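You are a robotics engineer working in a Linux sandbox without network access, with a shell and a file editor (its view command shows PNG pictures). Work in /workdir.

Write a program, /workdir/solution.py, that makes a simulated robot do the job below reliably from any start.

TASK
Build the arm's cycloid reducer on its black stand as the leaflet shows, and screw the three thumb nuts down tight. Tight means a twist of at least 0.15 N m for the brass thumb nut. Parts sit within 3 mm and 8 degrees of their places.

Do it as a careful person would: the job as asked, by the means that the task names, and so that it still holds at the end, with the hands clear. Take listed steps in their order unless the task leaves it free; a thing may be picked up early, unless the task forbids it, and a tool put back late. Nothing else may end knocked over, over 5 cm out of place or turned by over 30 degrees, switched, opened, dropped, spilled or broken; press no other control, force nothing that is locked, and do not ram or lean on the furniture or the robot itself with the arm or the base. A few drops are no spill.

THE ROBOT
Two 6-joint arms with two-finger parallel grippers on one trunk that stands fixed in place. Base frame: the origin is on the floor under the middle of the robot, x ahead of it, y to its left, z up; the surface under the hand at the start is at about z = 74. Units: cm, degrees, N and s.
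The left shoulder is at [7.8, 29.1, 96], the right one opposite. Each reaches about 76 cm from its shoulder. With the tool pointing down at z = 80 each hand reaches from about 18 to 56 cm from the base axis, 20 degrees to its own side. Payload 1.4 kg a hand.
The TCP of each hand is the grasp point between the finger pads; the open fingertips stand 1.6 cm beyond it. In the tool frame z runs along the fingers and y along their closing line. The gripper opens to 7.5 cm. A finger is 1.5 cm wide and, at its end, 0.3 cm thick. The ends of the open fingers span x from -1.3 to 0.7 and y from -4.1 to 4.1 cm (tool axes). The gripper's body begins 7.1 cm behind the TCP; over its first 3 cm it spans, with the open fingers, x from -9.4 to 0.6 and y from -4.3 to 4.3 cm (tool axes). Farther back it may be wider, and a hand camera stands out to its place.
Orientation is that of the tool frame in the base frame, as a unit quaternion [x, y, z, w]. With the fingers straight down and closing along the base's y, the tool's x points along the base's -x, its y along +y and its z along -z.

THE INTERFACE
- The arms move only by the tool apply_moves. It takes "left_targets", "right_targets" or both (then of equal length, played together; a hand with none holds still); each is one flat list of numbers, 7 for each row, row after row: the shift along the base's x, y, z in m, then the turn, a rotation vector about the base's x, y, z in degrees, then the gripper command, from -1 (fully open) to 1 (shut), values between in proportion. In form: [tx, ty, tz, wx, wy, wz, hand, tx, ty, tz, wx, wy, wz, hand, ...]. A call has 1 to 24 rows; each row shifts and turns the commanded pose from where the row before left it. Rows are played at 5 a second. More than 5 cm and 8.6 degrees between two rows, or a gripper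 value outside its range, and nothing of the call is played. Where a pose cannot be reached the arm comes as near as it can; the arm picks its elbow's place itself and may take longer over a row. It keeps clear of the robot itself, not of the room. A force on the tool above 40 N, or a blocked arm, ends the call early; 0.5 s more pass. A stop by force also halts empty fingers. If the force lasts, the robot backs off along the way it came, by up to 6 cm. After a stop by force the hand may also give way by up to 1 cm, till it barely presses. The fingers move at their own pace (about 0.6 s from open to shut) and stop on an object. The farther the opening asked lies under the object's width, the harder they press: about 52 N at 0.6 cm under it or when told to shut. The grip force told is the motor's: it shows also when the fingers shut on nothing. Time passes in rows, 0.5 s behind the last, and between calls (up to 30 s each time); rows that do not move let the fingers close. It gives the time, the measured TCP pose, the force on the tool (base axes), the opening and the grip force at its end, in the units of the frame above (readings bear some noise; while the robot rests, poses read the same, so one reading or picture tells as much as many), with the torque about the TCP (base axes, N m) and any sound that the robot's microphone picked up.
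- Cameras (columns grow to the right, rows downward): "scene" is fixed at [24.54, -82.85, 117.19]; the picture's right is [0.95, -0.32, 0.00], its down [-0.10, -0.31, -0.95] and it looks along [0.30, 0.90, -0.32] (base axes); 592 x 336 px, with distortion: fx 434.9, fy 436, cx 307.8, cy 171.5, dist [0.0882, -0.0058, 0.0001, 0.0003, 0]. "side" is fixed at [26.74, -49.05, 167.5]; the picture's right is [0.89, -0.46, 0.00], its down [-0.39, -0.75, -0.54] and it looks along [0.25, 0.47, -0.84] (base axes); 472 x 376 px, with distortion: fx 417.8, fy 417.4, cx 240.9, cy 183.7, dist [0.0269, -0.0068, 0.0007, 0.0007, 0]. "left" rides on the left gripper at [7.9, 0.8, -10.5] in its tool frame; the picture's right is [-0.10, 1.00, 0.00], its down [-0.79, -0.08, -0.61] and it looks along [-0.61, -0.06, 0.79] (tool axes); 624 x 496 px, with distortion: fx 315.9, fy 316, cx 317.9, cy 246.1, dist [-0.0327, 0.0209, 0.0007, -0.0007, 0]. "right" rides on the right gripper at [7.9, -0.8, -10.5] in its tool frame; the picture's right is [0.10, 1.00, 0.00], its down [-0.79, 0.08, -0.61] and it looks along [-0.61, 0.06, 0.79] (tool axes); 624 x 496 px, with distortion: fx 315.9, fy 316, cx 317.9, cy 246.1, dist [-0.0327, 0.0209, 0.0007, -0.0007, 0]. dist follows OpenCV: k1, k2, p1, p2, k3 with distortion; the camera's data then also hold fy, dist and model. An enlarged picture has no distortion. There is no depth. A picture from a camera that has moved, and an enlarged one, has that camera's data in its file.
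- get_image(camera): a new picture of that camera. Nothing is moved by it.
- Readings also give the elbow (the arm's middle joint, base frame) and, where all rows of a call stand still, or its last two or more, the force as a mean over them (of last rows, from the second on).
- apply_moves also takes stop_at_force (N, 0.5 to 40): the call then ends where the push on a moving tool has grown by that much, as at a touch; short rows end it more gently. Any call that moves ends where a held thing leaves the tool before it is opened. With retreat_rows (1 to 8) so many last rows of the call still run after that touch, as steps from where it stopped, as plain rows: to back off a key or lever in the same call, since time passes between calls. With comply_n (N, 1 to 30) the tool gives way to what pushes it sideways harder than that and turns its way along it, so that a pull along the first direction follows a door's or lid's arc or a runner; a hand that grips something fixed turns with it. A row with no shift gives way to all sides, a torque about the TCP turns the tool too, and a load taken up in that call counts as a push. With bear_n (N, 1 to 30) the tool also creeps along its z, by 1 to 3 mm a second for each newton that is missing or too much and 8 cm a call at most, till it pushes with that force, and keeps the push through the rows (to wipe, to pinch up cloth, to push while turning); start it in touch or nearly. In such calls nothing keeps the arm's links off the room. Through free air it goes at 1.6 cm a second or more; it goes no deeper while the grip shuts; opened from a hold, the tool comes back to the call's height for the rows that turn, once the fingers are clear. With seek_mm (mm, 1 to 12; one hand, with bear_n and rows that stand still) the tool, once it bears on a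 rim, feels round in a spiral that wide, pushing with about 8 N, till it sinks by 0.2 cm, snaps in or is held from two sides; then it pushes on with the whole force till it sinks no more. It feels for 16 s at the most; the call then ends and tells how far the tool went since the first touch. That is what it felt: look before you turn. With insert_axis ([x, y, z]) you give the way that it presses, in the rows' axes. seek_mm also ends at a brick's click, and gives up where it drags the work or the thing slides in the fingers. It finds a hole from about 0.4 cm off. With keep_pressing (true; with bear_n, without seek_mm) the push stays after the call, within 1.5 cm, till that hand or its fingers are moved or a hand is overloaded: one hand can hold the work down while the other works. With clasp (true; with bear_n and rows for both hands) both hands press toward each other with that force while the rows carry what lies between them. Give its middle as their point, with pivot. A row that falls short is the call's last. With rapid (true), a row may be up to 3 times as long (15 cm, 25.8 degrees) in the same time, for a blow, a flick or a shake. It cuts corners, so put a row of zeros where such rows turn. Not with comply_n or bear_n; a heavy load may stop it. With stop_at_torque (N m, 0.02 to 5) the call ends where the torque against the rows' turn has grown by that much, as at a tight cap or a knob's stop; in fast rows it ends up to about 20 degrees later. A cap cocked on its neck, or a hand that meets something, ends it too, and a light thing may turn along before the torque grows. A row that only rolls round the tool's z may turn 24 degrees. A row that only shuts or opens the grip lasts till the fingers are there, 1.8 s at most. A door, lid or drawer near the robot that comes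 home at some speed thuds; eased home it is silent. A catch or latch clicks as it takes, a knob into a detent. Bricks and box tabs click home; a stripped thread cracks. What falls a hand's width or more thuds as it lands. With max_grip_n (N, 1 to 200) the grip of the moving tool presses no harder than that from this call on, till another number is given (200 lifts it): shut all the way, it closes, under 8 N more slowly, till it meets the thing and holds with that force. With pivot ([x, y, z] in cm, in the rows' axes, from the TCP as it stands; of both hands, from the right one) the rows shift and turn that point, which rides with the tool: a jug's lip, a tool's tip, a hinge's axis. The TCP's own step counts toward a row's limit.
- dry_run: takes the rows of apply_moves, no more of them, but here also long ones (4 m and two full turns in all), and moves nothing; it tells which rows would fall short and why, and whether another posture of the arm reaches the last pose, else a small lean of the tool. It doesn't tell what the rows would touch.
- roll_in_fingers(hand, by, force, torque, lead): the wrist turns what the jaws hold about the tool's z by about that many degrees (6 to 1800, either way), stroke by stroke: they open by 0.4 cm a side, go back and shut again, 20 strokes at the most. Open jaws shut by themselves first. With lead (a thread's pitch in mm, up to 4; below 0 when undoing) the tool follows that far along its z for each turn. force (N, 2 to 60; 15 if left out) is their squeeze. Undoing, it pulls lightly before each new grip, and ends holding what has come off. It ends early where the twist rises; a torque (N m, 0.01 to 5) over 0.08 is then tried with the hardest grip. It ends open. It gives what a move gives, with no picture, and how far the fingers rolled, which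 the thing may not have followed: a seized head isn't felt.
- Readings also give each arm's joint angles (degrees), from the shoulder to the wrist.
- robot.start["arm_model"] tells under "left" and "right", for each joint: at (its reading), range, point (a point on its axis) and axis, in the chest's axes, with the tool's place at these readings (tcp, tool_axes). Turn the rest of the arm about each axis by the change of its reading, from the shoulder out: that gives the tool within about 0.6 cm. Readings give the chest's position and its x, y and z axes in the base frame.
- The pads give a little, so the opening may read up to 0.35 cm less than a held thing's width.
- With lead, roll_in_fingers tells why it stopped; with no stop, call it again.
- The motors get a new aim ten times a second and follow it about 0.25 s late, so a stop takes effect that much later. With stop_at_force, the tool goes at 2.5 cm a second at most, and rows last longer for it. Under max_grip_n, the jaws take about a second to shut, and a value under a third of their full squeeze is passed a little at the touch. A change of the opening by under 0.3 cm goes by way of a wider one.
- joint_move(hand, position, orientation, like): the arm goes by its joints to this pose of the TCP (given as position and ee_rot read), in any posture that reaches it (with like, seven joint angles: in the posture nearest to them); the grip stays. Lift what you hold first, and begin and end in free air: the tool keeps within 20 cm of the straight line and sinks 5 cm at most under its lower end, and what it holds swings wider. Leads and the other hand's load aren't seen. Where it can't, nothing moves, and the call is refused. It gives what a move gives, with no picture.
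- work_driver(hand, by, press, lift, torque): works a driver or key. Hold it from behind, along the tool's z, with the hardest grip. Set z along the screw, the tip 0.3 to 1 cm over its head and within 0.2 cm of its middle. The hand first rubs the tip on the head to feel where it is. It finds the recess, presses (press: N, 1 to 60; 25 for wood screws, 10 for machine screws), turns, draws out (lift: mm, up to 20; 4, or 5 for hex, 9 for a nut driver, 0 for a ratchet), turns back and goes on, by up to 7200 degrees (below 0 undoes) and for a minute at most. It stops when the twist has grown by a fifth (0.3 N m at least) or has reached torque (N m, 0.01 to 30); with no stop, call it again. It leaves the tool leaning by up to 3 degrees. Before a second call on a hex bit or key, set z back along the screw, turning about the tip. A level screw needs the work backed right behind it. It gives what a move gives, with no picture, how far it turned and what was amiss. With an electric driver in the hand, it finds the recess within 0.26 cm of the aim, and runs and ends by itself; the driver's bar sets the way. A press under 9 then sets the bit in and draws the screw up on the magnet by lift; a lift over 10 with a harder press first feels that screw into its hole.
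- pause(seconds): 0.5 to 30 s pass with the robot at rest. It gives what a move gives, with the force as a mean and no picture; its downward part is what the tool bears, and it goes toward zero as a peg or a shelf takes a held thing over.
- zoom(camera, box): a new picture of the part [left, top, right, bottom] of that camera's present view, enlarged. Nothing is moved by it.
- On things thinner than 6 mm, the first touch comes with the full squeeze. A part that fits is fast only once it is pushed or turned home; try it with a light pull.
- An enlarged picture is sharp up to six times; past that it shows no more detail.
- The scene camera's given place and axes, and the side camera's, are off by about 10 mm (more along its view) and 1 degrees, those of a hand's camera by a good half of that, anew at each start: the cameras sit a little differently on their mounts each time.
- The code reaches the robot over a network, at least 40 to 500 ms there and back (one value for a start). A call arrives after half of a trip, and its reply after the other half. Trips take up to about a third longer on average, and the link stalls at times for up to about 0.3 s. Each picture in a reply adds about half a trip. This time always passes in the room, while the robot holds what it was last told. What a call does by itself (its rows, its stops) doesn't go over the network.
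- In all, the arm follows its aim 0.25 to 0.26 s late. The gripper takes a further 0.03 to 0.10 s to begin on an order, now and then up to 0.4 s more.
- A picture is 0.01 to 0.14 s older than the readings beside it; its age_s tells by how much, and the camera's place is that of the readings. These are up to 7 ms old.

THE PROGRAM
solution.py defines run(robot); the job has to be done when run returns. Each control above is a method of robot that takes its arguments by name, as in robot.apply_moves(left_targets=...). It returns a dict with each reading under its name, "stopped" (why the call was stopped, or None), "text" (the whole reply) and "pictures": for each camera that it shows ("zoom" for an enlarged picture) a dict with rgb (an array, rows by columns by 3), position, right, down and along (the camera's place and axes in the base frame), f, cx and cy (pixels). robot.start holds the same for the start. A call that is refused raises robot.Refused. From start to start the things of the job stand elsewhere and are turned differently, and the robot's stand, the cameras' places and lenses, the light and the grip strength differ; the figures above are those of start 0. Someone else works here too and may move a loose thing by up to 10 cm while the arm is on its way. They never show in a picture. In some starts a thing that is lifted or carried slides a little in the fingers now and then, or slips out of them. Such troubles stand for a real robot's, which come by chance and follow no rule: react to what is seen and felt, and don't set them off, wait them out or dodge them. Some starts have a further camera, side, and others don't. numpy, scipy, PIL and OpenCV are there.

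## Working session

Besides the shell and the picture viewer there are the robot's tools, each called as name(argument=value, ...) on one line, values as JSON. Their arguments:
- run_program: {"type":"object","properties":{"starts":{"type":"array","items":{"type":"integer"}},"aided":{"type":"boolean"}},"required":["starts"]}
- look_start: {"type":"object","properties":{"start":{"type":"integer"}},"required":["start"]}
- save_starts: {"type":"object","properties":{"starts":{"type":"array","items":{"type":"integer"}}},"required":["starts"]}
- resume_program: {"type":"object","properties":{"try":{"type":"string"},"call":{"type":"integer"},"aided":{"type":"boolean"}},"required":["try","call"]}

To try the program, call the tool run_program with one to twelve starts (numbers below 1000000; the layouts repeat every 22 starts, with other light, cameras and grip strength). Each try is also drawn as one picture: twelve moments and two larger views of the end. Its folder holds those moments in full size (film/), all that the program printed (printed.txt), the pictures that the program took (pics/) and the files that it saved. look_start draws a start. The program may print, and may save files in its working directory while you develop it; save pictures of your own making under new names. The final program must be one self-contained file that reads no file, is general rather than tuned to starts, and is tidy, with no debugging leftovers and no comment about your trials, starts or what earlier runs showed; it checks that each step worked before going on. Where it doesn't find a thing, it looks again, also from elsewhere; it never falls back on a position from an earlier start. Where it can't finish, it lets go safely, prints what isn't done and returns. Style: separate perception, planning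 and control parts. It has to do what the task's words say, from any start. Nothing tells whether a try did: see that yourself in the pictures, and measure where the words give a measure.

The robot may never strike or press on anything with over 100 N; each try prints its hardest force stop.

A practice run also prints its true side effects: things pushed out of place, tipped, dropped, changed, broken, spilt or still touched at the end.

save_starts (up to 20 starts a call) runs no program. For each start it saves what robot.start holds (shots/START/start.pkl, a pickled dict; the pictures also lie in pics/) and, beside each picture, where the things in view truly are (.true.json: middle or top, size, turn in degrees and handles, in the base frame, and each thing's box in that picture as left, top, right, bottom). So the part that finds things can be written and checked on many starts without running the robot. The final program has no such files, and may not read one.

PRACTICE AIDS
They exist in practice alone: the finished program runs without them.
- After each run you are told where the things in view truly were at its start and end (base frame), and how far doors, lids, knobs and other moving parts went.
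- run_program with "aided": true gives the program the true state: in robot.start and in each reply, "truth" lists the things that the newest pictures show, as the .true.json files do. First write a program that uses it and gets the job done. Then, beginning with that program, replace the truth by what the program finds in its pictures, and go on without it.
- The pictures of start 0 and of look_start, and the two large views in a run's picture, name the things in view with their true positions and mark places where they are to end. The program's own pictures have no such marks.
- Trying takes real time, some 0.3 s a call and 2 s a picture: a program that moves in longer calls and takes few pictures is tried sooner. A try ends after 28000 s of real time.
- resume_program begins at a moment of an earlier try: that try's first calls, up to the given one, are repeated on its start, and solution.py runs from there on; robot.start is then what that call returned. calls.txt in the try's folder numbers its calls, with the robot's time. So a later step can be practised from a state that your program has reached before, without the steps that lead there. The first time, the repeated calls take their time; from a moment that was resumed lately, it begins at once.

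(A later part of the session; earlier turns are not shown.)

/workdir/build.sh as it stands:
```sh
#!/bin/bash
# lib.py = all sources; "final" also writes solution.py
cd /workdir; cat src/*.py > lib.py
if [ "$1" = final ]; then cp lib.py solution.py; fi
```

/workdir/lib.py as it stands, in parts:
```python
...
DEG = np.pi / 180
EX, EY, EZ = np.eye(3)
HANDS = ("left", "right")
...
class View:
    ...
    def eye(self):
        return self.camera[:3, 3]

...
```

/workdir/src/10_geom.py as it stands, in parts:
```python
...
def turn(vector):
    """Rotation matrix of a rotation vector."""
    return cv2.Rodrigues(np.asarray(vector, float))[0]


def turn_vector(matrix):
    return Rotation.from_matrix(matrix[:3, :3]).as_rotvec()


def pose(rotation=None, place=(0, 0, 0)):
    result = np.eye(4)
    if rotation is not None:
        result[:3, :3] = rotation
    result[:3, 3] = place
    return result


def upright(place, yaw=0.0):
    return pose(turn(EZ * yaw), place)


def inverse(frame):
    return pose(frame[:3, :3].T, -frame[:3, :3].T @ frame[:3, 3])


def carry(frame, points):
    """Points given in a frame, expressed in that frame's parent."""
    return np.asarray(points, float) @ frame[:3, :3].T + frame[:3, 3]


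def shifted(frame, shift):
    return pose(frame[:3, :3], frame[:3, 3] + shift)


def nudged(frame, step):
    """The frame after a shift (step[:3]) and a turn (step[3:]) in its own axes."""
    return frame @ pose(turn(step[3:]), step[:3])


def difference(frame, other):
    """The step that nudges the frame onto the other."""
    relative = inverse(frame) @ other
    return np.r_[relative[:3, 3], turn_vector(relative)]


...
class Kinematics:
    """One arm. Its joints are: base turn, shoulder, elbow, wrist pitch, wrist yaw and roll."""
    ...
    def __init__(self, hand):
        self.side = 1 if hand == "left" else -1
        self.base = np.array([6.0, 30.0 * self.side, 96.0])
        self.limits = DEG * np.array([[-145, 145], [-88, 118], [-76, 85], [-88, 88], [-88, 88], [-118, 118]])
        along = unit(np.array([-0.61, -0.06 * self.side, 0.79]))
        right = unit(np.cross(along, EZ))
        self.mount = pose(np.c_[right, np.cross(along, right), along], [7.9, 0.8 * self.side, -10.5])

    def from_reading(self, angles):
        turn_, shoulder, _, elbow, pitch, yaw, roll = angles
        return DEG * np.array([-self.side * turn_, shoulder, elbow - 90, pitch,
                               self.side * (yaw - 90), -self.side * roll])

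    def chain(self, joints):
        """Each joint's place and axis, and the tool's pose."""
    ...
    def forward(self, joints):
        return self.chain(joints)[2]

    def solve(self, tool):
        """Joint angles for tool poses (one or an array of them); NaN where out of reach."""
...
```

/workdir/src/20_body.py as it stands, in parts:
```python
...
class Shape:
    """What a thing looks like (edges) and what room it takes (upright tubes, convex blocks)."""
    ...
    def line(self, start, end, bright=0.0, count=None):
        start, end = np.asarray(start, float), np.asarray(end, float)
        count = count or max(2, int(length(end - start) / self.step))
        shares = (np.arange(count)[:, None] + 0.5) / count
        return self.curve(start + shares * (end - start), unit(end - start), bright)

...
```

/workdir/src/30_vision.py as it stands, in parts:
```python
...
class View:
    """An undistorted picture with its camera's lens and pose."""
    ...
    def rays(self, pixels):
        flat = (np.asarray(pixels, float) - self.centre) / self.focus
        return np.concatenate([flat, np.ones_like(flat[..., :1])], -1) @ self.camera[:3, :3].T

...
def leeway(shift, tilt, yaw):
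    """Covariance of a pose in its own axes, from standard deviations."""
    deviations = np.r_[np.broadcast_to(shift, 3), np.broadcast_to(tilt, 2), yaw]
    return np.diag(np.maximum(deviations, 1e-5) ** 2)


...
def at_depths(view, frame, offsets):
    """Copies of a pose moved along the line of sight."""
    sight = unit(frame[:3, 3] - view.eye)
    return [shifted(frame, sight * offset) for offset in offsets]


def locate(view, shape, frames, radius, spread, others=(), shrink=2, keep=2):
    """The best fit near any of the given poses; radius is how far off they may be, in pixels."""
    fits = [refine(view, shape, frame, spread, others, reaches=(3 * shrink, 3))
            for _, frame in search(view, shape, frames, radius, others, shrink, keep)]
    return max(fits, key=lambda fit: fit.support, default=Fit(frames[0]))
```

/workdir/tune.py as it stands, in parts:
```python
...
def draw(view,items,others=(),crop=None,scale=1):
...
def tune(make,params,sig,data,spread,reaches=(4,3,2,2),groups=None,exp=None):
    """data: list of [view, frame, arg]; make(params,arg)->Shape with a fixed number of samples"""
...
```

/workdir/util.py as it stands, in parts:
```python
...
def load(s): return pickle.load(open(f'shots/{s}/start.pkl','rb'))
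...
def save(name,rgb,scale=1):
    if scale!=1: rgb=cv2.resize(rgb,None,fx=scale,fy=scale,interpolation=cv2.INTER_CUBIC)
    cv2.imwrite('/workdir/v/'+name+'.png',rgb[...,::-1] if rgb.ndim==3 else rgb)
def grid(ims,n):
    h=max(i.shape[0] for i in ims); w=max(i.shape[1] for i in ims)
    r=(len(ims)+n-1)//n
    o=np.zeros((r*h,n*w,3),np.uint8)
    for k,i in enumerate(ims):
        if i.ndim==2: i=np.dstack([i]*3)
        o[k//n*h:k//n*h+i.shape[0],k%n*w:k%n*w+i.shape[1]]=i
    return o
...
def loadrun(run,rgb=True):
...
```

View /workdir/v/z0.png

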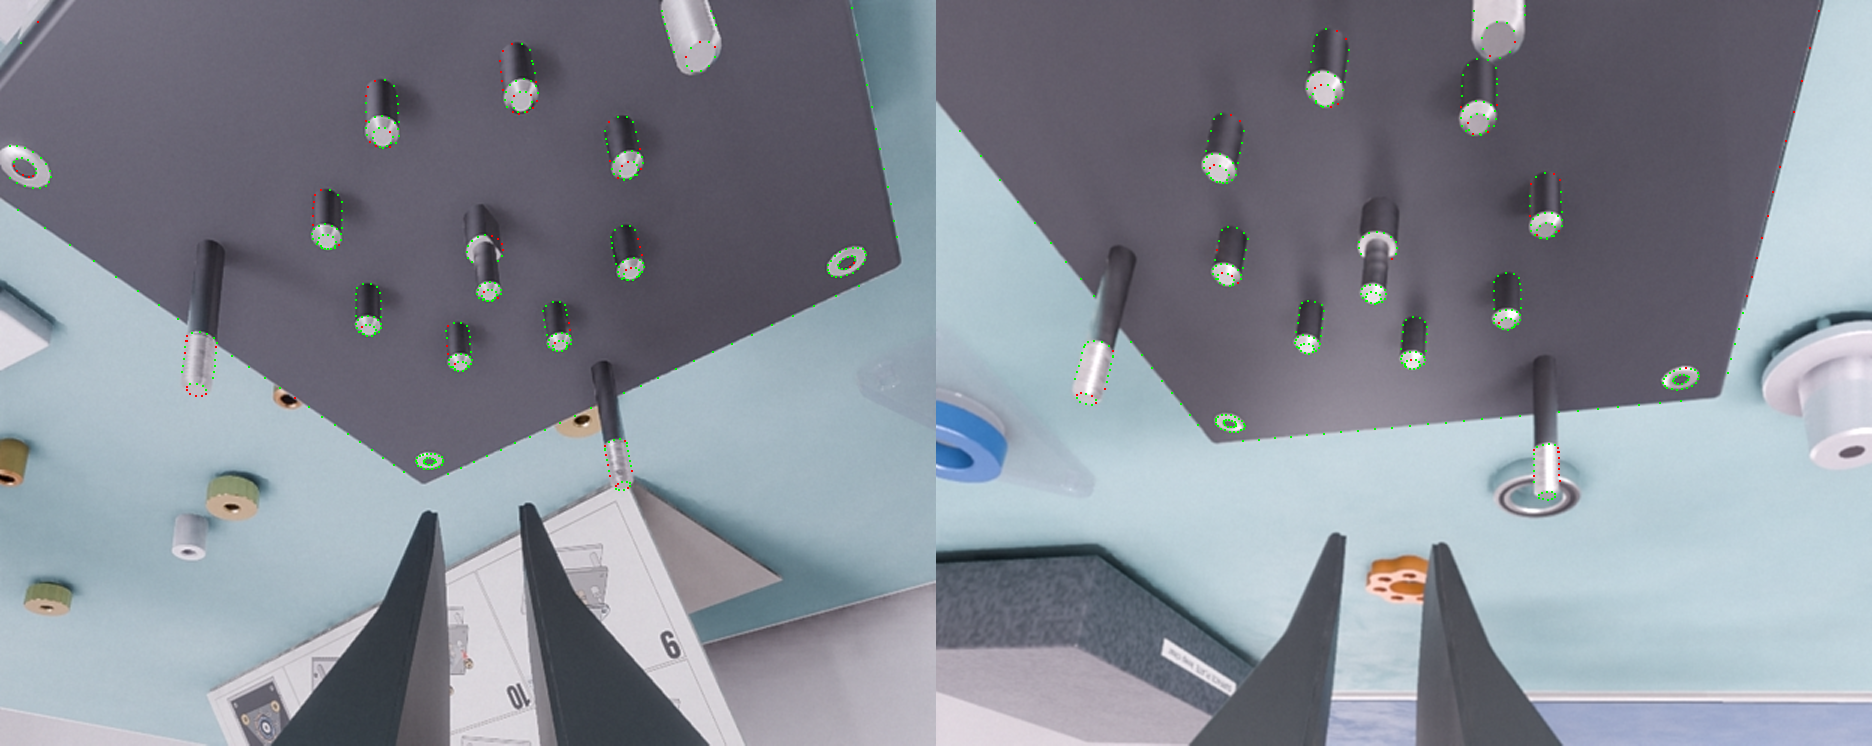

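```bash
cd /workdir; cat > t4.py <<'E'
from tune import *
D=pickle.load(open('stand_fits.pkl','rb'))
def tcp(r,h): return pose(Rotation.from_quat(r[h+'_ee_rot']).as_matrix(),r[h+'_position'])
K={h:Kinematics(h) for h in HANDS}
for h in HANDS:
    d=np.array([difference(K[h].mount,inverse(tcp(m[2],h))@c) for m,c,f in D if m[1]==h]); print(h,'mount',d.mean(0)*[1,1,1,57,57,57],d.std(0)*[1,1,1,57,57,57], nudged(K[h].mount,d.mean(0))[:3].round(4).tolist())
    d=np.array([difference(tcp(m[2],h),K[h].forward(K[h].from_reading(m[2][h+'_joint angles']))) for m,c,f in D if m[1]==h]); print(h,'fk',d.mean(0)*[1,1,1,57,57,57],d.std(0)*[1,1,1,57,57,57])
    d=np.array([K[h].solve(tcp(m[2],h))-K[h].from_reading(m[2][h+'_joint angles']) for m,c,f in D if m[1]==h])/DEG; print(h,'ik',np.nanmean(d,0),np.nanstd(d,0))
def torque(k,q):
    P,A,T=k.chain(q)
    ms=[((P[1]+P[2])/2,1.4,2),((P[2]+P[3])/2,1.0,3),(P[4],0.8,4),(carry(T,[-4.4,0,-10]),0.8,6)]
    t=np.zeros(6)
    for c,m,n in ms: t[:n]+=(np.cross(c-P[:n],-EZ*m*9.81/100)*A[:n]).sum(1)
    return t
for mode in ('off','off+flex','off+flex+tool'):
  print(mode)
  for s in (0,22,44,66,88,110):
    dd=[(m[1],K[m[1]].solve(c@inverse(K[m[1]].mount)),inverse(c)@f,m[3]) for m,c,f in D if m[0]==s]
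    dd=[d+(torque(K[d[0]],d[1]),) for d in dd if np.isfinite(d[1]).all()]
    sig=np.r_[5,5,5,1,np.tile(np.r_[[.05]*6,[.6]*3,[.012]*3,np.array([0,.002,.003,.02,.02,.02])*('flex' in mode),[.5*('tool' in mode)]*3]+1e-9,2)]
    def res(x,raw=False):
        y=x*sig; S=upright(y[:3]+[49,6,80],y[3]); out=[]
        for h,q,rel,i,t in dd:
            a=y[4:25] if h=='left' else y[25:]
            C=shifted(K[h].forward(q+a[:6]+a[12:18]*t),a[18:])@nudged(K[h].mount,a[6:12])
            out.append(difference(S,C@rel))
        if raw: return np.array(out)*[1,1,1,57,57,57]
        return np.r_[(np.array(out)/[.03,.03,.03,.002,.002,.002]).ravel(),x]
    r=least_squares(res,np.zeros(46)); y=r.x*sig
    print(s,'S',y[:3]+[49,6,80],'rms',res(r.x,1).std(0))
    if mode!='off':
      for a in (y[4:25],y[25:]): print('     ',(a[:6]/DEG).round(1),a[6:9].round(2),(a[9:12]/DEG).round(1),(a[13:18]/DEG).round(2),a[18:].round(2))
    if s==0 and mode=='off+flex': print(np.c_[[d[3] for d in dd],res(r.x,1)].round(2))
E
python t4.py
```

```text
left mount [-0.042 -0.074  0.024  0.029 -0.012 -0.049] [0.041 0.036 0.045 0.079 0.053 0.063] [[-0.0973, -0.7867, -0.6096, 7.9478], [0.9953, -0.0765, -0.0602, 0.7625], [0.0007, -0.6126, 0.7904, -10.4362]]
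left fk [-0.002 -0.002 -0.002  0.004 -0.015  0.004] [0.027 0.029 0.019 0.063 0.071 0.06 ]
left ik [ 0.002  0.01  -0.011  0.012 -0.    -0.003] [0.04  0.059 0.094 0.101 0.067 0.055]
right mount [ 0.007 -0.042 -0.004  0.11  -0.042 -0.005] [0.054 0.074 0.063 0.085 0.061 0.063] [[0.0975, -0.7875, -0.6086, 7.9363], [0.9952, 0.0775, 0.0591, -0.7969], [0.0006, -0.6115, 0.7913, -10.4775]]
right fk [-0.001  0.003  0.002  0.006 -0.002  0.005] [0.03  0.029 0.03  0.058 0.073 0.064]
right ik [-0.005 -0.005  0.007  0.001  0.009 -0.009] [0.034 0.113 0.224 0.161 0.063 0.057]
off
0 S [49.136  5.92  79.728] rms [0.058 0.082 0.029 0.094 0.081 0.127]
22 S [48.992  5.897 79.648] rms [0.063 0.084 0.031 0.092 0.073 0.127]
44 S [49.04   6.01  79.762] rms [0.063 0.084 0.033 0.095 0.073 0.133]
66 S [49.039  5.874 79.649] rms [0.061 0.087 0.03  0.095 0.078 0.136]
88 S [48.962  5.876 79.733] rms [0.068 0.084 0.031 0.112 0.081 0.133]
110 S [49.103  5.942 79.668] rms [0.064 0.083 0.032 0.098 0.084 0.131]
off+flex
0 S [49.154  6.038 79.91 ] rms [0.052 0.077 0.027 0.09  0.061 0.124]
      [-0.8 -1.4  1.3 -2.5  2.3 -0.2] [ 0.   -0.14  0.31] [0.1 0.  0. ] [ 0.06 -0.05  0.55 -0.27 -0.  ] [ 0.  0. -0.]
      [-0.6 -0.3 -0.8 -1.2  0.6 -1.3] [ 0.08 -0.68  1.12] [ 0.5 -0.  -0.2] [ 0.03  0.2   0.37 -0.48  0.  ] [0. 0. 0.]
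[[ 4.   -0.03 -0.03 -0.01  0.08 -0.03 -0.15]
 [ 5.   -0.02 -0.04 -0.02  0.04  0.01 -0.02]
 [ 7.    0.06  0.12 -0.01  0.01  0.02  0.13]
 [ 8.    0.04  0.11 -0.02  0.02  0.05  0.11]
 [ 9.   -0.02 -0.06 -0.01  0.01  0.03 -0.09]
 [10.   -0.06 -0.11 -0.    0.01  0.02 -0.1 ]
 [11.   -0.07 -0.1  -0.02  0.03  0.03 -0.09]
 [12.    0.06  0.09 -0.01  0.02  0.01  0.12]
 [13.    0.05  0.13 -0.   -0.07  0.04  0.21]
 [14.   -0.01 -0.04  0.03 -0.   -0.02 -0.02]
 [15.    0.   -0.01 -0.01 -0.13  0.1   0.  ]
 [16.    0.   -0.04  0.05 -0.03 -0.11  0.03]
 [17.    0.06  0.01  0.02 -0.18  0.1   0.11]
 [18.   -0.05  0.    0.03  0.12 -0.2  -0.26]
 [19.   -0.03 -0.01 -0.01 -0.03  0.02  0.01]
 [ 4.   -0.07  0.08 -0.05  0.01  0.08  0.23]
 [ 5.   -0.07  0.11  0.02  0.03  0.01  0.19]
 [ 7.   -0.06  0.09 -0.01  0.01 -0.    0.12]
 [ 8.   -0.07  0.1   0.03  0.01 -0.03  0.08]
 [ 9.    0.06 -0.08  0.01  0.   -0.03 -0.1 ]
 [10.    0.11 -0.13  0.02  0.03  0.01 -0.13]
 [11.    0.09 -0.11 -0.01  0.06  0.02 -0.08]
 [12.   -0.07  0.07  0.03  0.05  0.02  0.11]
 [13.   -0.03  0.08  0.03 -0.08 -0.03 -0.04]
 [14.    0.04 -0.02 -0.07  0.1   0.05 -0.04]
 [15.   -0.01 -0.02 -0.05 -0.15  0.   -0.01]
 [16.    0.05 -0.01  0.01  0.16  0.02 -0.  ]
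 [17.    0.    0.01  0.01 -0.12 -0.06  0.04]
 [18.    0.01 -0.05  0.03  0.24  0.11 -0.07]
 [19.    0.04 -0.11  0.01 -0.13  0.02 -0.29]]
22 S [49.073  5.944 79.82 ] rms [0.056 0.078 0.028 0.089 0.067 0.123]
      [-0.9 -0.9  1.2 -2.4  2.4  0.2] [ 0.05 -0.1  -0.09] [0.4 0.2 0.2] [ 0.04 -0.08  0.51 -0.38  0.  ] [ 0.  0. -0.]
      [-0.6 -0.4 -0.7 -1.5  0.8 -0.5] [0.39 0.22 1.63] [-0.1  0.5  0.2] [ 0.04  0.21  0.43 -0.71  0.  ] [0. 0. 0.]
44 S [49.157  6.01  79.891] rms [0.055 0.077 0.031 0.093 0.068 0.129]
      [-0.9 -1.2  0.7 -2.5  2.3  0.4] [0.01 0.01 0.26] [ 0.5 -0.1 -0. ] [ 0.04  0.04  0.55 -0.33 -0.  ] [-0. -0.  0.]
      [-0.7 -0.2 -0.8 -1.3  0.6 -0.8] [-0.05 -0.46 -0.17] [0.1 0.1 0.1] [ 0.03  0.17  0.43 -0.9   0.  ] [0. 0. 0.]
66 S [49.107  5.95  79.828] rms [0.055 0.081 0.027 0.093 0.067 0.132]
      [-0.9 -1.   1.5 -2.5  2.4  0.6] [ 0.36 -0.4   0.82] [-0.2  0.3  0.1] [ 0.04 -0.11  0.55 -0.46  0.  ] [ 0. -0. -0.]
      [-0.5 -0.2 -0.9 -1.4  0.7 -1.1] [ 0.16 -0.86  0.94] [0.8 0.3 0.1] [ 0.03  0.22  0.37 -0.85  0.  ] [0. 0. 0.]
88 S [49.072  5.964 79.836] rms [0.061 0.079 0.027 0.105 0.071 0.13 ]
      [-0.9 -0.9  1.2 -2.5  2.4  0.1] [ 0.54 -0.43  0.77] [-0.2  0.6  0.3] [ 0.04 -0.06  0.53 -0.4  -0.  ] [-0. -0. -0.]
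      [-0.5 -0.4 -1.5 -1.3  0.8 -1.2] [0.18 0.59 1.09] [ 1.1 -0.  -0.2] [ 0.03  0.34  0.3  -0.46  0.  ] [0. 0. 0.]
110 S [49.127  6.004 79.93 ] rms [0.055 0.078 0.028 0.097 0.07  0.126]
      [-0.8 -1.3  1.4 -2.5  2.4  0.5] [ 0.05 -0.14  0.73] [0.9 0.  0. ] [ 0.05 -0.07  0.55 -0.38  0.  ] [0. 0. 0.]
      [-0.6 -0.7 -0.8 -1.2  0.6 -0.6] [ 0.57 -0.64 -0.16] [ 0.3  0.3 -0. ] [ 0.05  0.21  0.45 -0.68  0.  ] [0. 0. 0.]
off+flex+tool
0 S [49.146  6.084 79.91 ] rms [0.052 0.077 0.027 0.089 0.06  0.124]
      [-0.7 -1.4  1.3 -2.5  2.3 -0.2] [ 0.   -0.14  0.32] [0.1 0.  0. ] [ 0.06 -0.05  0.55 -0.25 -0.  ] [-0.04 -0.    0.03]
      [-0.5 -0.3 -0.8 -1.1  0.6 -1.3] [ 0.08 -0.67  1.11] [ 0.5 -0.  -0.2] [ 0.03  0.2   0.37 -0.5   0.  ] [ 0.04  0.   -0.02]
22 S [49.059  6.018 79.857] rms [0.056 0.078 0.029 0.089 0.059 0.123]
      [-0.7 -1.1  1.5 -2.6  2.4  0.2] [ 0.06 -0.13 -0.08] [0.4 0.2 0.1] [ 0.04 -0.07  0.5  -0.24  0.  ] [-0.04 -0.12  0.1 ]
      [-0.6 -0.7 -0.6 -1.3  0.7 -0.6] [0.37 0.24 1.61] [-0.1  0.5  0.2] [ 0.05  0.19  0.44 -0.76  0.  ] [ 0.04  0.12 -0.1 ]
44 S [49.145  6.092 79.919] rms [0.055 0.077 0.031 0.093 0.065 0.13 ]
      [-0.7 -1.4  0.9 -2.5  2.3  0.5] [0.02 0.01 0.25] [ 0.5 -0.1 -0. ] [ 0.05  0.04  0.55 -0.29  0.  ] [-0.04 -0.07  0.01]
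      [-0.7 -0.4 -0.7 -1.3  0.6 -0.9] [-0.06 -0.46 -0.18] [0.1 0.2 0.1] [ 0.04  0.16  0.43 -0.89  0.  ] [ 0.04  0.07 -0.01]
66 S [49.096  6.049 79.871] rms [0.055 0.081 0.027 0.094 0.062 0.132]
      [-0.7 -1.3  1.7 -2.5  2.4  0.7] [ 0.37 -0.38  0.81] [-0.2  0.3  0.1] [ 0.05 -0.13  0.55 -0.47 -0.  ] [-0.03 -0.08 -0.06]
      [-0.5 -0.3 -0.8 -1.4  0.7 -1.2] [ 0.15 -0.88  0.94] [0.8 0.4 0.1] [ 0.03  0.21  0.38 -0.81  0.  ] [0.03 0.08 0.06]
88 S [49.06   6.076 79.891] rms [0.061 0.078 0.027 0.106 0.066 0.131]
      [-0.7 -1.3  1.4 -2.4  2.4  0.2] [ 0.56 -0.4   0.75] [-0.2  0.6  0.2] [ 0.05 -0.09  0.54 -0.43  0.  ] [-0.03 -0.1  -0.09]
      [-0.5 -0.4 -1.4 -1.3  0.7 -1.2] [0.17 0.56 1.1 ] [ 1.1  0.  -0.2] [ 0.03  0.33  0.31 -0.39  0.  ] [0.03 0.1  0.09]
110 S [49.118  6.056 79.932] rms [0.055 0.078 0.029 0.097 0.069 0.126]
      [-0.8 -1.4  1.4 -2.5  2.4  0.5] [ 0.05 -0.14  0.73] [ 0.9 -0.   0. ] [ 0.05 -0.07  0.55 -0.36  0.  ] [-0.04 -0.01  0.02]
      [-0.5 -0.7 -0.8 -1.2  0.6 -0.6] [ 0.56 -0.64 -0.16] [ 0.3  0.3 -0. ] [ 0.05  0.21  0.45 -0.69 -0.  ] [ 0.04  0.01 -0.02]
```

```bash
cd /workdir; python - <<'E'
import re
s=open('src/10_geom.py').read()
s=s.replace("[-0.61, -0.06 * self.side, 0.79]","[-0.609, -0.06 * self.side, 0.791]").replace("[7.9, 0.8 * self.side, -10.5]","[7.94, 0.78 * self.side, -10.46]")
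open('src/10_geom.py','w').write(s)
E
./build.sh; cat > t5.py <<'E'
from tune import *
K={h:Kinematics(h) for h in HANDS}
L=loadrun('007_start0')
P=[r['pictures']['zoom'] for n,k,r,dt in L if n=='zoom']
M=nudged(K['left'].mount,np.array([0,-.14,.31,0,0,0]))
a,b=View(P[0],M),View(P[1],M)
# corresponding corners on the two fingers
for name,u,w in [('B',(318,146),(921-624,127)),('C',(355,255),(911-624,240)),('A',(309,147),(931-624,127)),('E',(287,143),(957-624,120)),('F',(108,383),(1135-624,332)),('A2',(277,238),(962-624,225)),('top',(297,141),(947-624,117))]:
    r1,r2=a.rays(np.array(u)),b.rays(np.array(w))*[1,-1,1]; e1,e2=a.eye,b.eye*[1,-1,1]
    t=np.linalg.lstsq(np.c_[r1,-r2],e2-e1,rcond=None)[0]; print(name,e1+t[0]*r1,e2+t[1]*r2)
for v,u,y in [(a,(358,495),-3.85),(b,(938-624,495),3.85),(a,(150,495),-3.9),(b,(1120-624,495),3.9)]:
    r=v.rays(np.array(u)); print(v.eye+r*(y-v.eye[1])/r[1])
for v,u in [(a,(0,490)),(b,(623,425))]:
    r=v.rays(np.array(u)); print(v.eye+r*(.5-v.eye[0])/r[0])
print([ (r['left_finger_gap'],r['right_finger_gap']) for n,k,r,dt in loadrun('006_start0',0) if n=='apply_moves'][:6])
# side view
r=[r for n,k,r,dt in L if n=='apply_moves'][1]
off={'left':np.array([-.8,-1.4,1.3,-2.5,2.3,-.2])*DEG,'right':np.array([-.6,-.3,-.8,-1.2,.6,-1.3])*DEG}
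T={h:K[h].forward(K[h].from_reading(r[h+'_joint angles'])+off[h]) for h in HANDS}
v=View(P[5],inverse(T['left'])@T['right']@nudged(K['right'].mount,np.array([.08,-.68,1.12,.009,0,0])))
for u in [(321,785),(292,783),(277,798),(235,840),(190,880),(160,902),(137,913),(324,975)]:
    d=v.rays(np.array(u)-[0,497]); print(v.eye+d*(-.85-v.eye[1])/d[1])
E
python t5.py
```

```text
B [ 0.68  -3.742  1.74 ] [ 0.641 -3.743  1.716]
C [-0.419 -3.767  1.868] [-0.439 -3.767  1.855]
A [ 0.668 -3.817  1.756] [ 0.626 -3.819  1.73 ]
E [ 0.59  -4.056  1.97 ] [ 0.539 -4.059  1.939]
F [ 0.916 -4.351 -1.229] [ 0.913 -4.351 -1.231]
A2 [ 0.777 -3.715  0.417] [ 0.688 -3.723  0.355]
top [ 0.556 -4.005  2.043] [ 0.522 -4.006  2.022]
[-1.823 -3.85   0.621]
[-2.086  3.85   0.761]
[ 0.725 -3.9   -2.076]
[ 0.814  3.9   -2.519]
[ 0.5   -5.033 -1.674]
[ 0.5    4.918 -1.662]
[(7.5, 7.5), (7.5, 7.5), (3.79, 7.5), (1.5, 7.5), (0.0, 7.5), (1.5, 7.5)]
[ 0.054 -0.85   1.528]
[-1.068 -0.85   1.529]
[-1.611 -0.85   0.896]
[-3.103 -0.85  -0.844]
[-4.671 -0.85  -2.468]
[-5.707 -0.85  -3.354]
[-6.508 -0.85  -3.808]
[ 0.497 -0.85  -5.74 ]
```

```bash
cd /workdir; cat > t5.py <<'E'
from tune import *
K={h:Kinematics(h) for h in HANDS}
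def mk(m,gap):
    s=Shape(.1); V=np.array(m).reshape(-1,3)
    for side in (1,-1):
        B,C,D,D2,T,E,F,G=(V+[0,gap/2,0])*[1,side,1]
        if gap>3: s.line(B,C,-EY*side,12).line(C,D,-EY*side,20).line(D,D2,-EY*side,12)
        s.line(T-.06*EY,T+.06*EY,EZ,6).line(E,F,EY*side,24).line(F,G,EY*side,30)
    return s
m=np.array([[.65,0,1.6],[-.45,0,1.6],[-2.5,.1,-.8],[-4.1,.2,-2.4],[.6,.18,1.7],[.55,.32,1.6],[.55,.65,-1.1],[.5,2.4,-5]]).ravel()
data=[];groups=[];exp=[]
for i,s in enumerate((0,22,44,66,88,110)):
    L=loadrun('006_start%d'%s); k=0
    for n,kw,r,dt in L:
        if n!='zoom': last=r; continue
        k+=1
        if (k-1)%20>=4: continue
        h=kw['camera']; v=View(r['pictures']['zoom'],K[h].mount); gap=last[h+'_finger_gap']
        if (k-1)%20==0:
            f=locate(v,mk(m,gap),at_depths(v,np.eye(4),np.arange(-2,2.1,.25)),50,leeway(.6,.01,.01),shrink=2); print(round(f.support,2),end=' ')
        data.append([v,f.frame.copy(),gap]); groups.append(2*i+(h=='right')); exp.append(np.eye(4))
L=loadrun('007_start0')
P=[r['pictures']['zoom'] for n,k,r,dt in L if n=='zoom']
for j in range(4): data.append([View(P[j],K[HANDS[j//2]].mount),data[4*(j//2)][1].copy(),7.5]); groups.append(j//2); exp.append(np.eye(4))
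sig=np.full(len(m),.1); sig[0]=sig[2]=0.002; sig[5]=.01; sig[[12,15,18,21]]=.01; sig[[8,11,17,23]]=.001
m=tune(mk,m,sig,data,leeway(.6,.01,.01),reaches=(16,12,12,8,8,5,4,3,3,2,2,2,2),groups=groups,exp=exp)
print(m.reshape(-1,3).round(3).tolist())
X=np.array([difference(d[0].camera,inverse(d[1])@d[0].camera)*[1,1,1,57,57,57] for d in data[:48:4]]); print(X.round(2),X.mean(0))
save('z0',grid([draw(d[0],[(mk(m,d[2]),d[1])]) for d in (data[0],data[48],data[49])],3))
E
python t5.py
```

```text
0.48 0.49 0.5 0.48 0.5 0.54 0.45 0.5 0.38 0.51 0.45 0.54 support 0.676 0.032
params [ 0.65   0.011  1.6   -0.627  0.     1.59  -2.632  0.029 -0.8   -4.234  0.176 -2.4    0.596  0.18   1.502  0.547  0.27   1.6    0.538  0.759 -1.147  0.524  2.356 -5.   ]
sd     [0.002 0.004 0.002 0.015 0.003 0.009 0.027 0.005 0.001 0.036 0.007 0.001 0.009 0.1   0.022 0.008 0.004 0.001 0.007 0.003 0.014 0.009 0.008 0.001]
[[0.65, 0.011, 1.6], [-0.627, 0.0, 1.59], [-2.632, 0.029, -0.8], [-4.234, 0.176, -2.4], [0.596, 0.18, 1.502], [0.547, 0.27, 1.6], [0.538, 0.759, -1.147], [0.524, 2.356, -5.0]]
[[ 0.02  0.14  0.22  0.18  0.03 -0.35]
 [-0.03 -0.39  0.97  0.59 -0.04 -0.49]
 [ 0.11  0.18 -0.2   0.55  0.09 -0.02]
 [ 0.38  0.6   1.43 -0.02  0.23  0.41]
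 [ 0.11  0.31  0.08  0.6  -0.29 -0.04]
 [-0.11 -0.13 -0.32  0.07  0.06  0.09]
 [ 0.51 -0.12  0.71 -0.09 -0.11  0.36]
 [ 0.06 -0.54  0.81  0.82  0.4  -0.11]
 [ 0.61 -0.17  0.67 -0.11  0.45  0.08]
 [ 0.09  0.82  0.87  1.21  0.12 -0.42]
 [ 0.16  0.14  0.64  1.1  -0.3   0.15]
 [ 0.57 -0.27 -0.34  0.36 -0.04  0.16]] [ 0.207  0.046  0.462  0.438  0.05  -0.015]
```

View /workdir/v/z0.png

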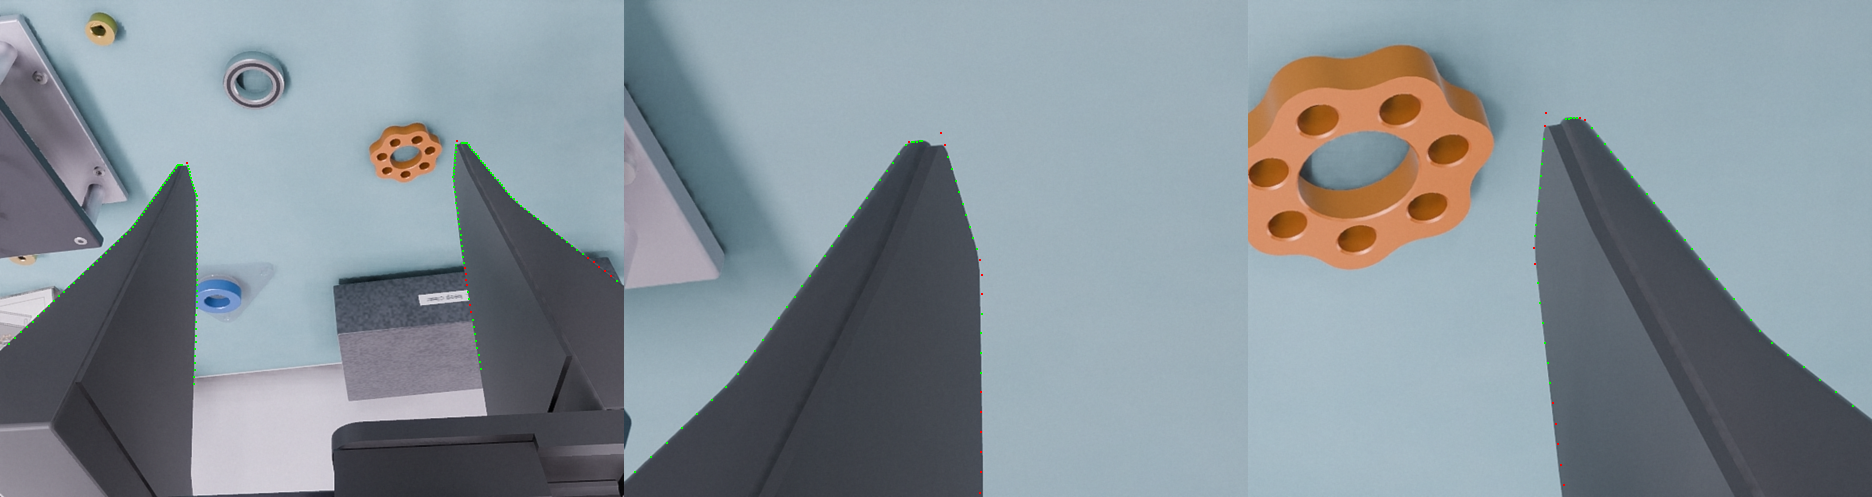

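```bash
cd /workdir; cat >> tune.py <<'E'
K={h:Kinematics(h) for h in HANDS}
def tcp(r,h): return pose(Rotation.from_quat(r[h+'_ee_rot']).as_matrix(),r[h+'_position'])
def jac(k,q):
    P,A,T=k.chain(q); return np.r_[np.cross(A,T[:3,3]-P).T,A.T],T
def joints(r,h):
    k=K[h]; q=k.from_reading(r[h+'_joint angles']); J,T=jac(k,q); M=tcp(r,h)
    e=np.r_[M[:3,3]-T[:3,3],turn_vector(M[:3,:3]@T[:3,:3].T)]; w=np.r_[[1/.005]*3,[1/.001]*3]
    return q+np.linalg.lstsq(np.r_[J*w[:,None],np.eye(6)/.0005],np.r_[e*w,np.zeros(6)],rcond=None)[0]
def track(L,h):
    C=tcp(L[0][2],h); out=[]
    for n,kw,r,dt in L[1:]:
        if h+'_position' not in r: continue
        for row in np.reshape(kw.get(h+'_targets',[]),(-1,7)): C=pose(turn(row[3:6]*DEG)@C[:3,:3],C[:3,3]+row[:3]*100)
        q=joints(r,h); J,_=jac(K[h],q)
        out.append((K[h].solve(C),q,J.T@np.r_[np.array(r.get(h+'_mean force',r[h+'_force']))/100,r[h+'_ft_torque']]))
    return [np.array(a) for a in zip(*out)]
def plot(series,w=420,hh=300,lines=True,title=''):
    im=np.full((hh,w,3),255,np.uint8); X=np.concatenate([s[0] for s in series]);Y=np.concatenate([s[1] for s in series])
    x0,x1,y0,y1=np.nanmin(X),np.nanmax(X),np.nanmin(Y),np.nanmax(Y)
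    for (x,y),c in zip(series,[(200,0,0),(0,0,220),(0,150,0),(200,120,0),(150,0,150),(0,150,150)]*5):
        p=np.c_[10+(np.array(x)-x0)/(x1-x0+1e-9)*(w-20),hh-10-(np.array(y)-y0)/(y1-y0+1e-9)*(hh-30)]; p=p[np.isfinite(p).all(1)].astype(np.int32)
        if lines: cv2.polylines(im,[p],False,c,1)
        for a in p: cv2.circle(im,tuple(map(int,a)),2,c,-1)
    cv2.putText(im,f'{title} x {x0:.2f}..{x1:.2f} y {y0:.2f}..{y1:.2f}',(5,14),0,.45,(0,0,0),1); im[0]=im[:,0]=0
    return im
E
cat > t6.py <<'E'
from tune import *
T=[track(loadrun(r,0),h) for r in ('005_start0','005_start22') for h in HANDS]
ims=[plot([((c[:,j]-c[0,j])/DEG,(q[:,j]-c[0,j])/DEG) for c,q,t in T],title=f'q vs cmd J{j}') for j in range(4)]
T=[track(loadrun('006_start%d'%r,0),h) for r in (0,22,44) for h in HANDS]
ims+=[plot([((q[:,j]-c[:,j])/DEG,t[:,j]) for c,q,t in T],lines=False,title=f'tau vs err J{j}') for j in range(6)]
ims+=[plot([(np.diff(c[:,j])/DEG,(q[1:,j]-c[1:,j])/DEG) for c,q,t in T],lines=False,title=f'err vs step J{j}') for j in range(6)]
save('z0',grid(ims,4))
E
python t6.py
```

```text
(no output)
```

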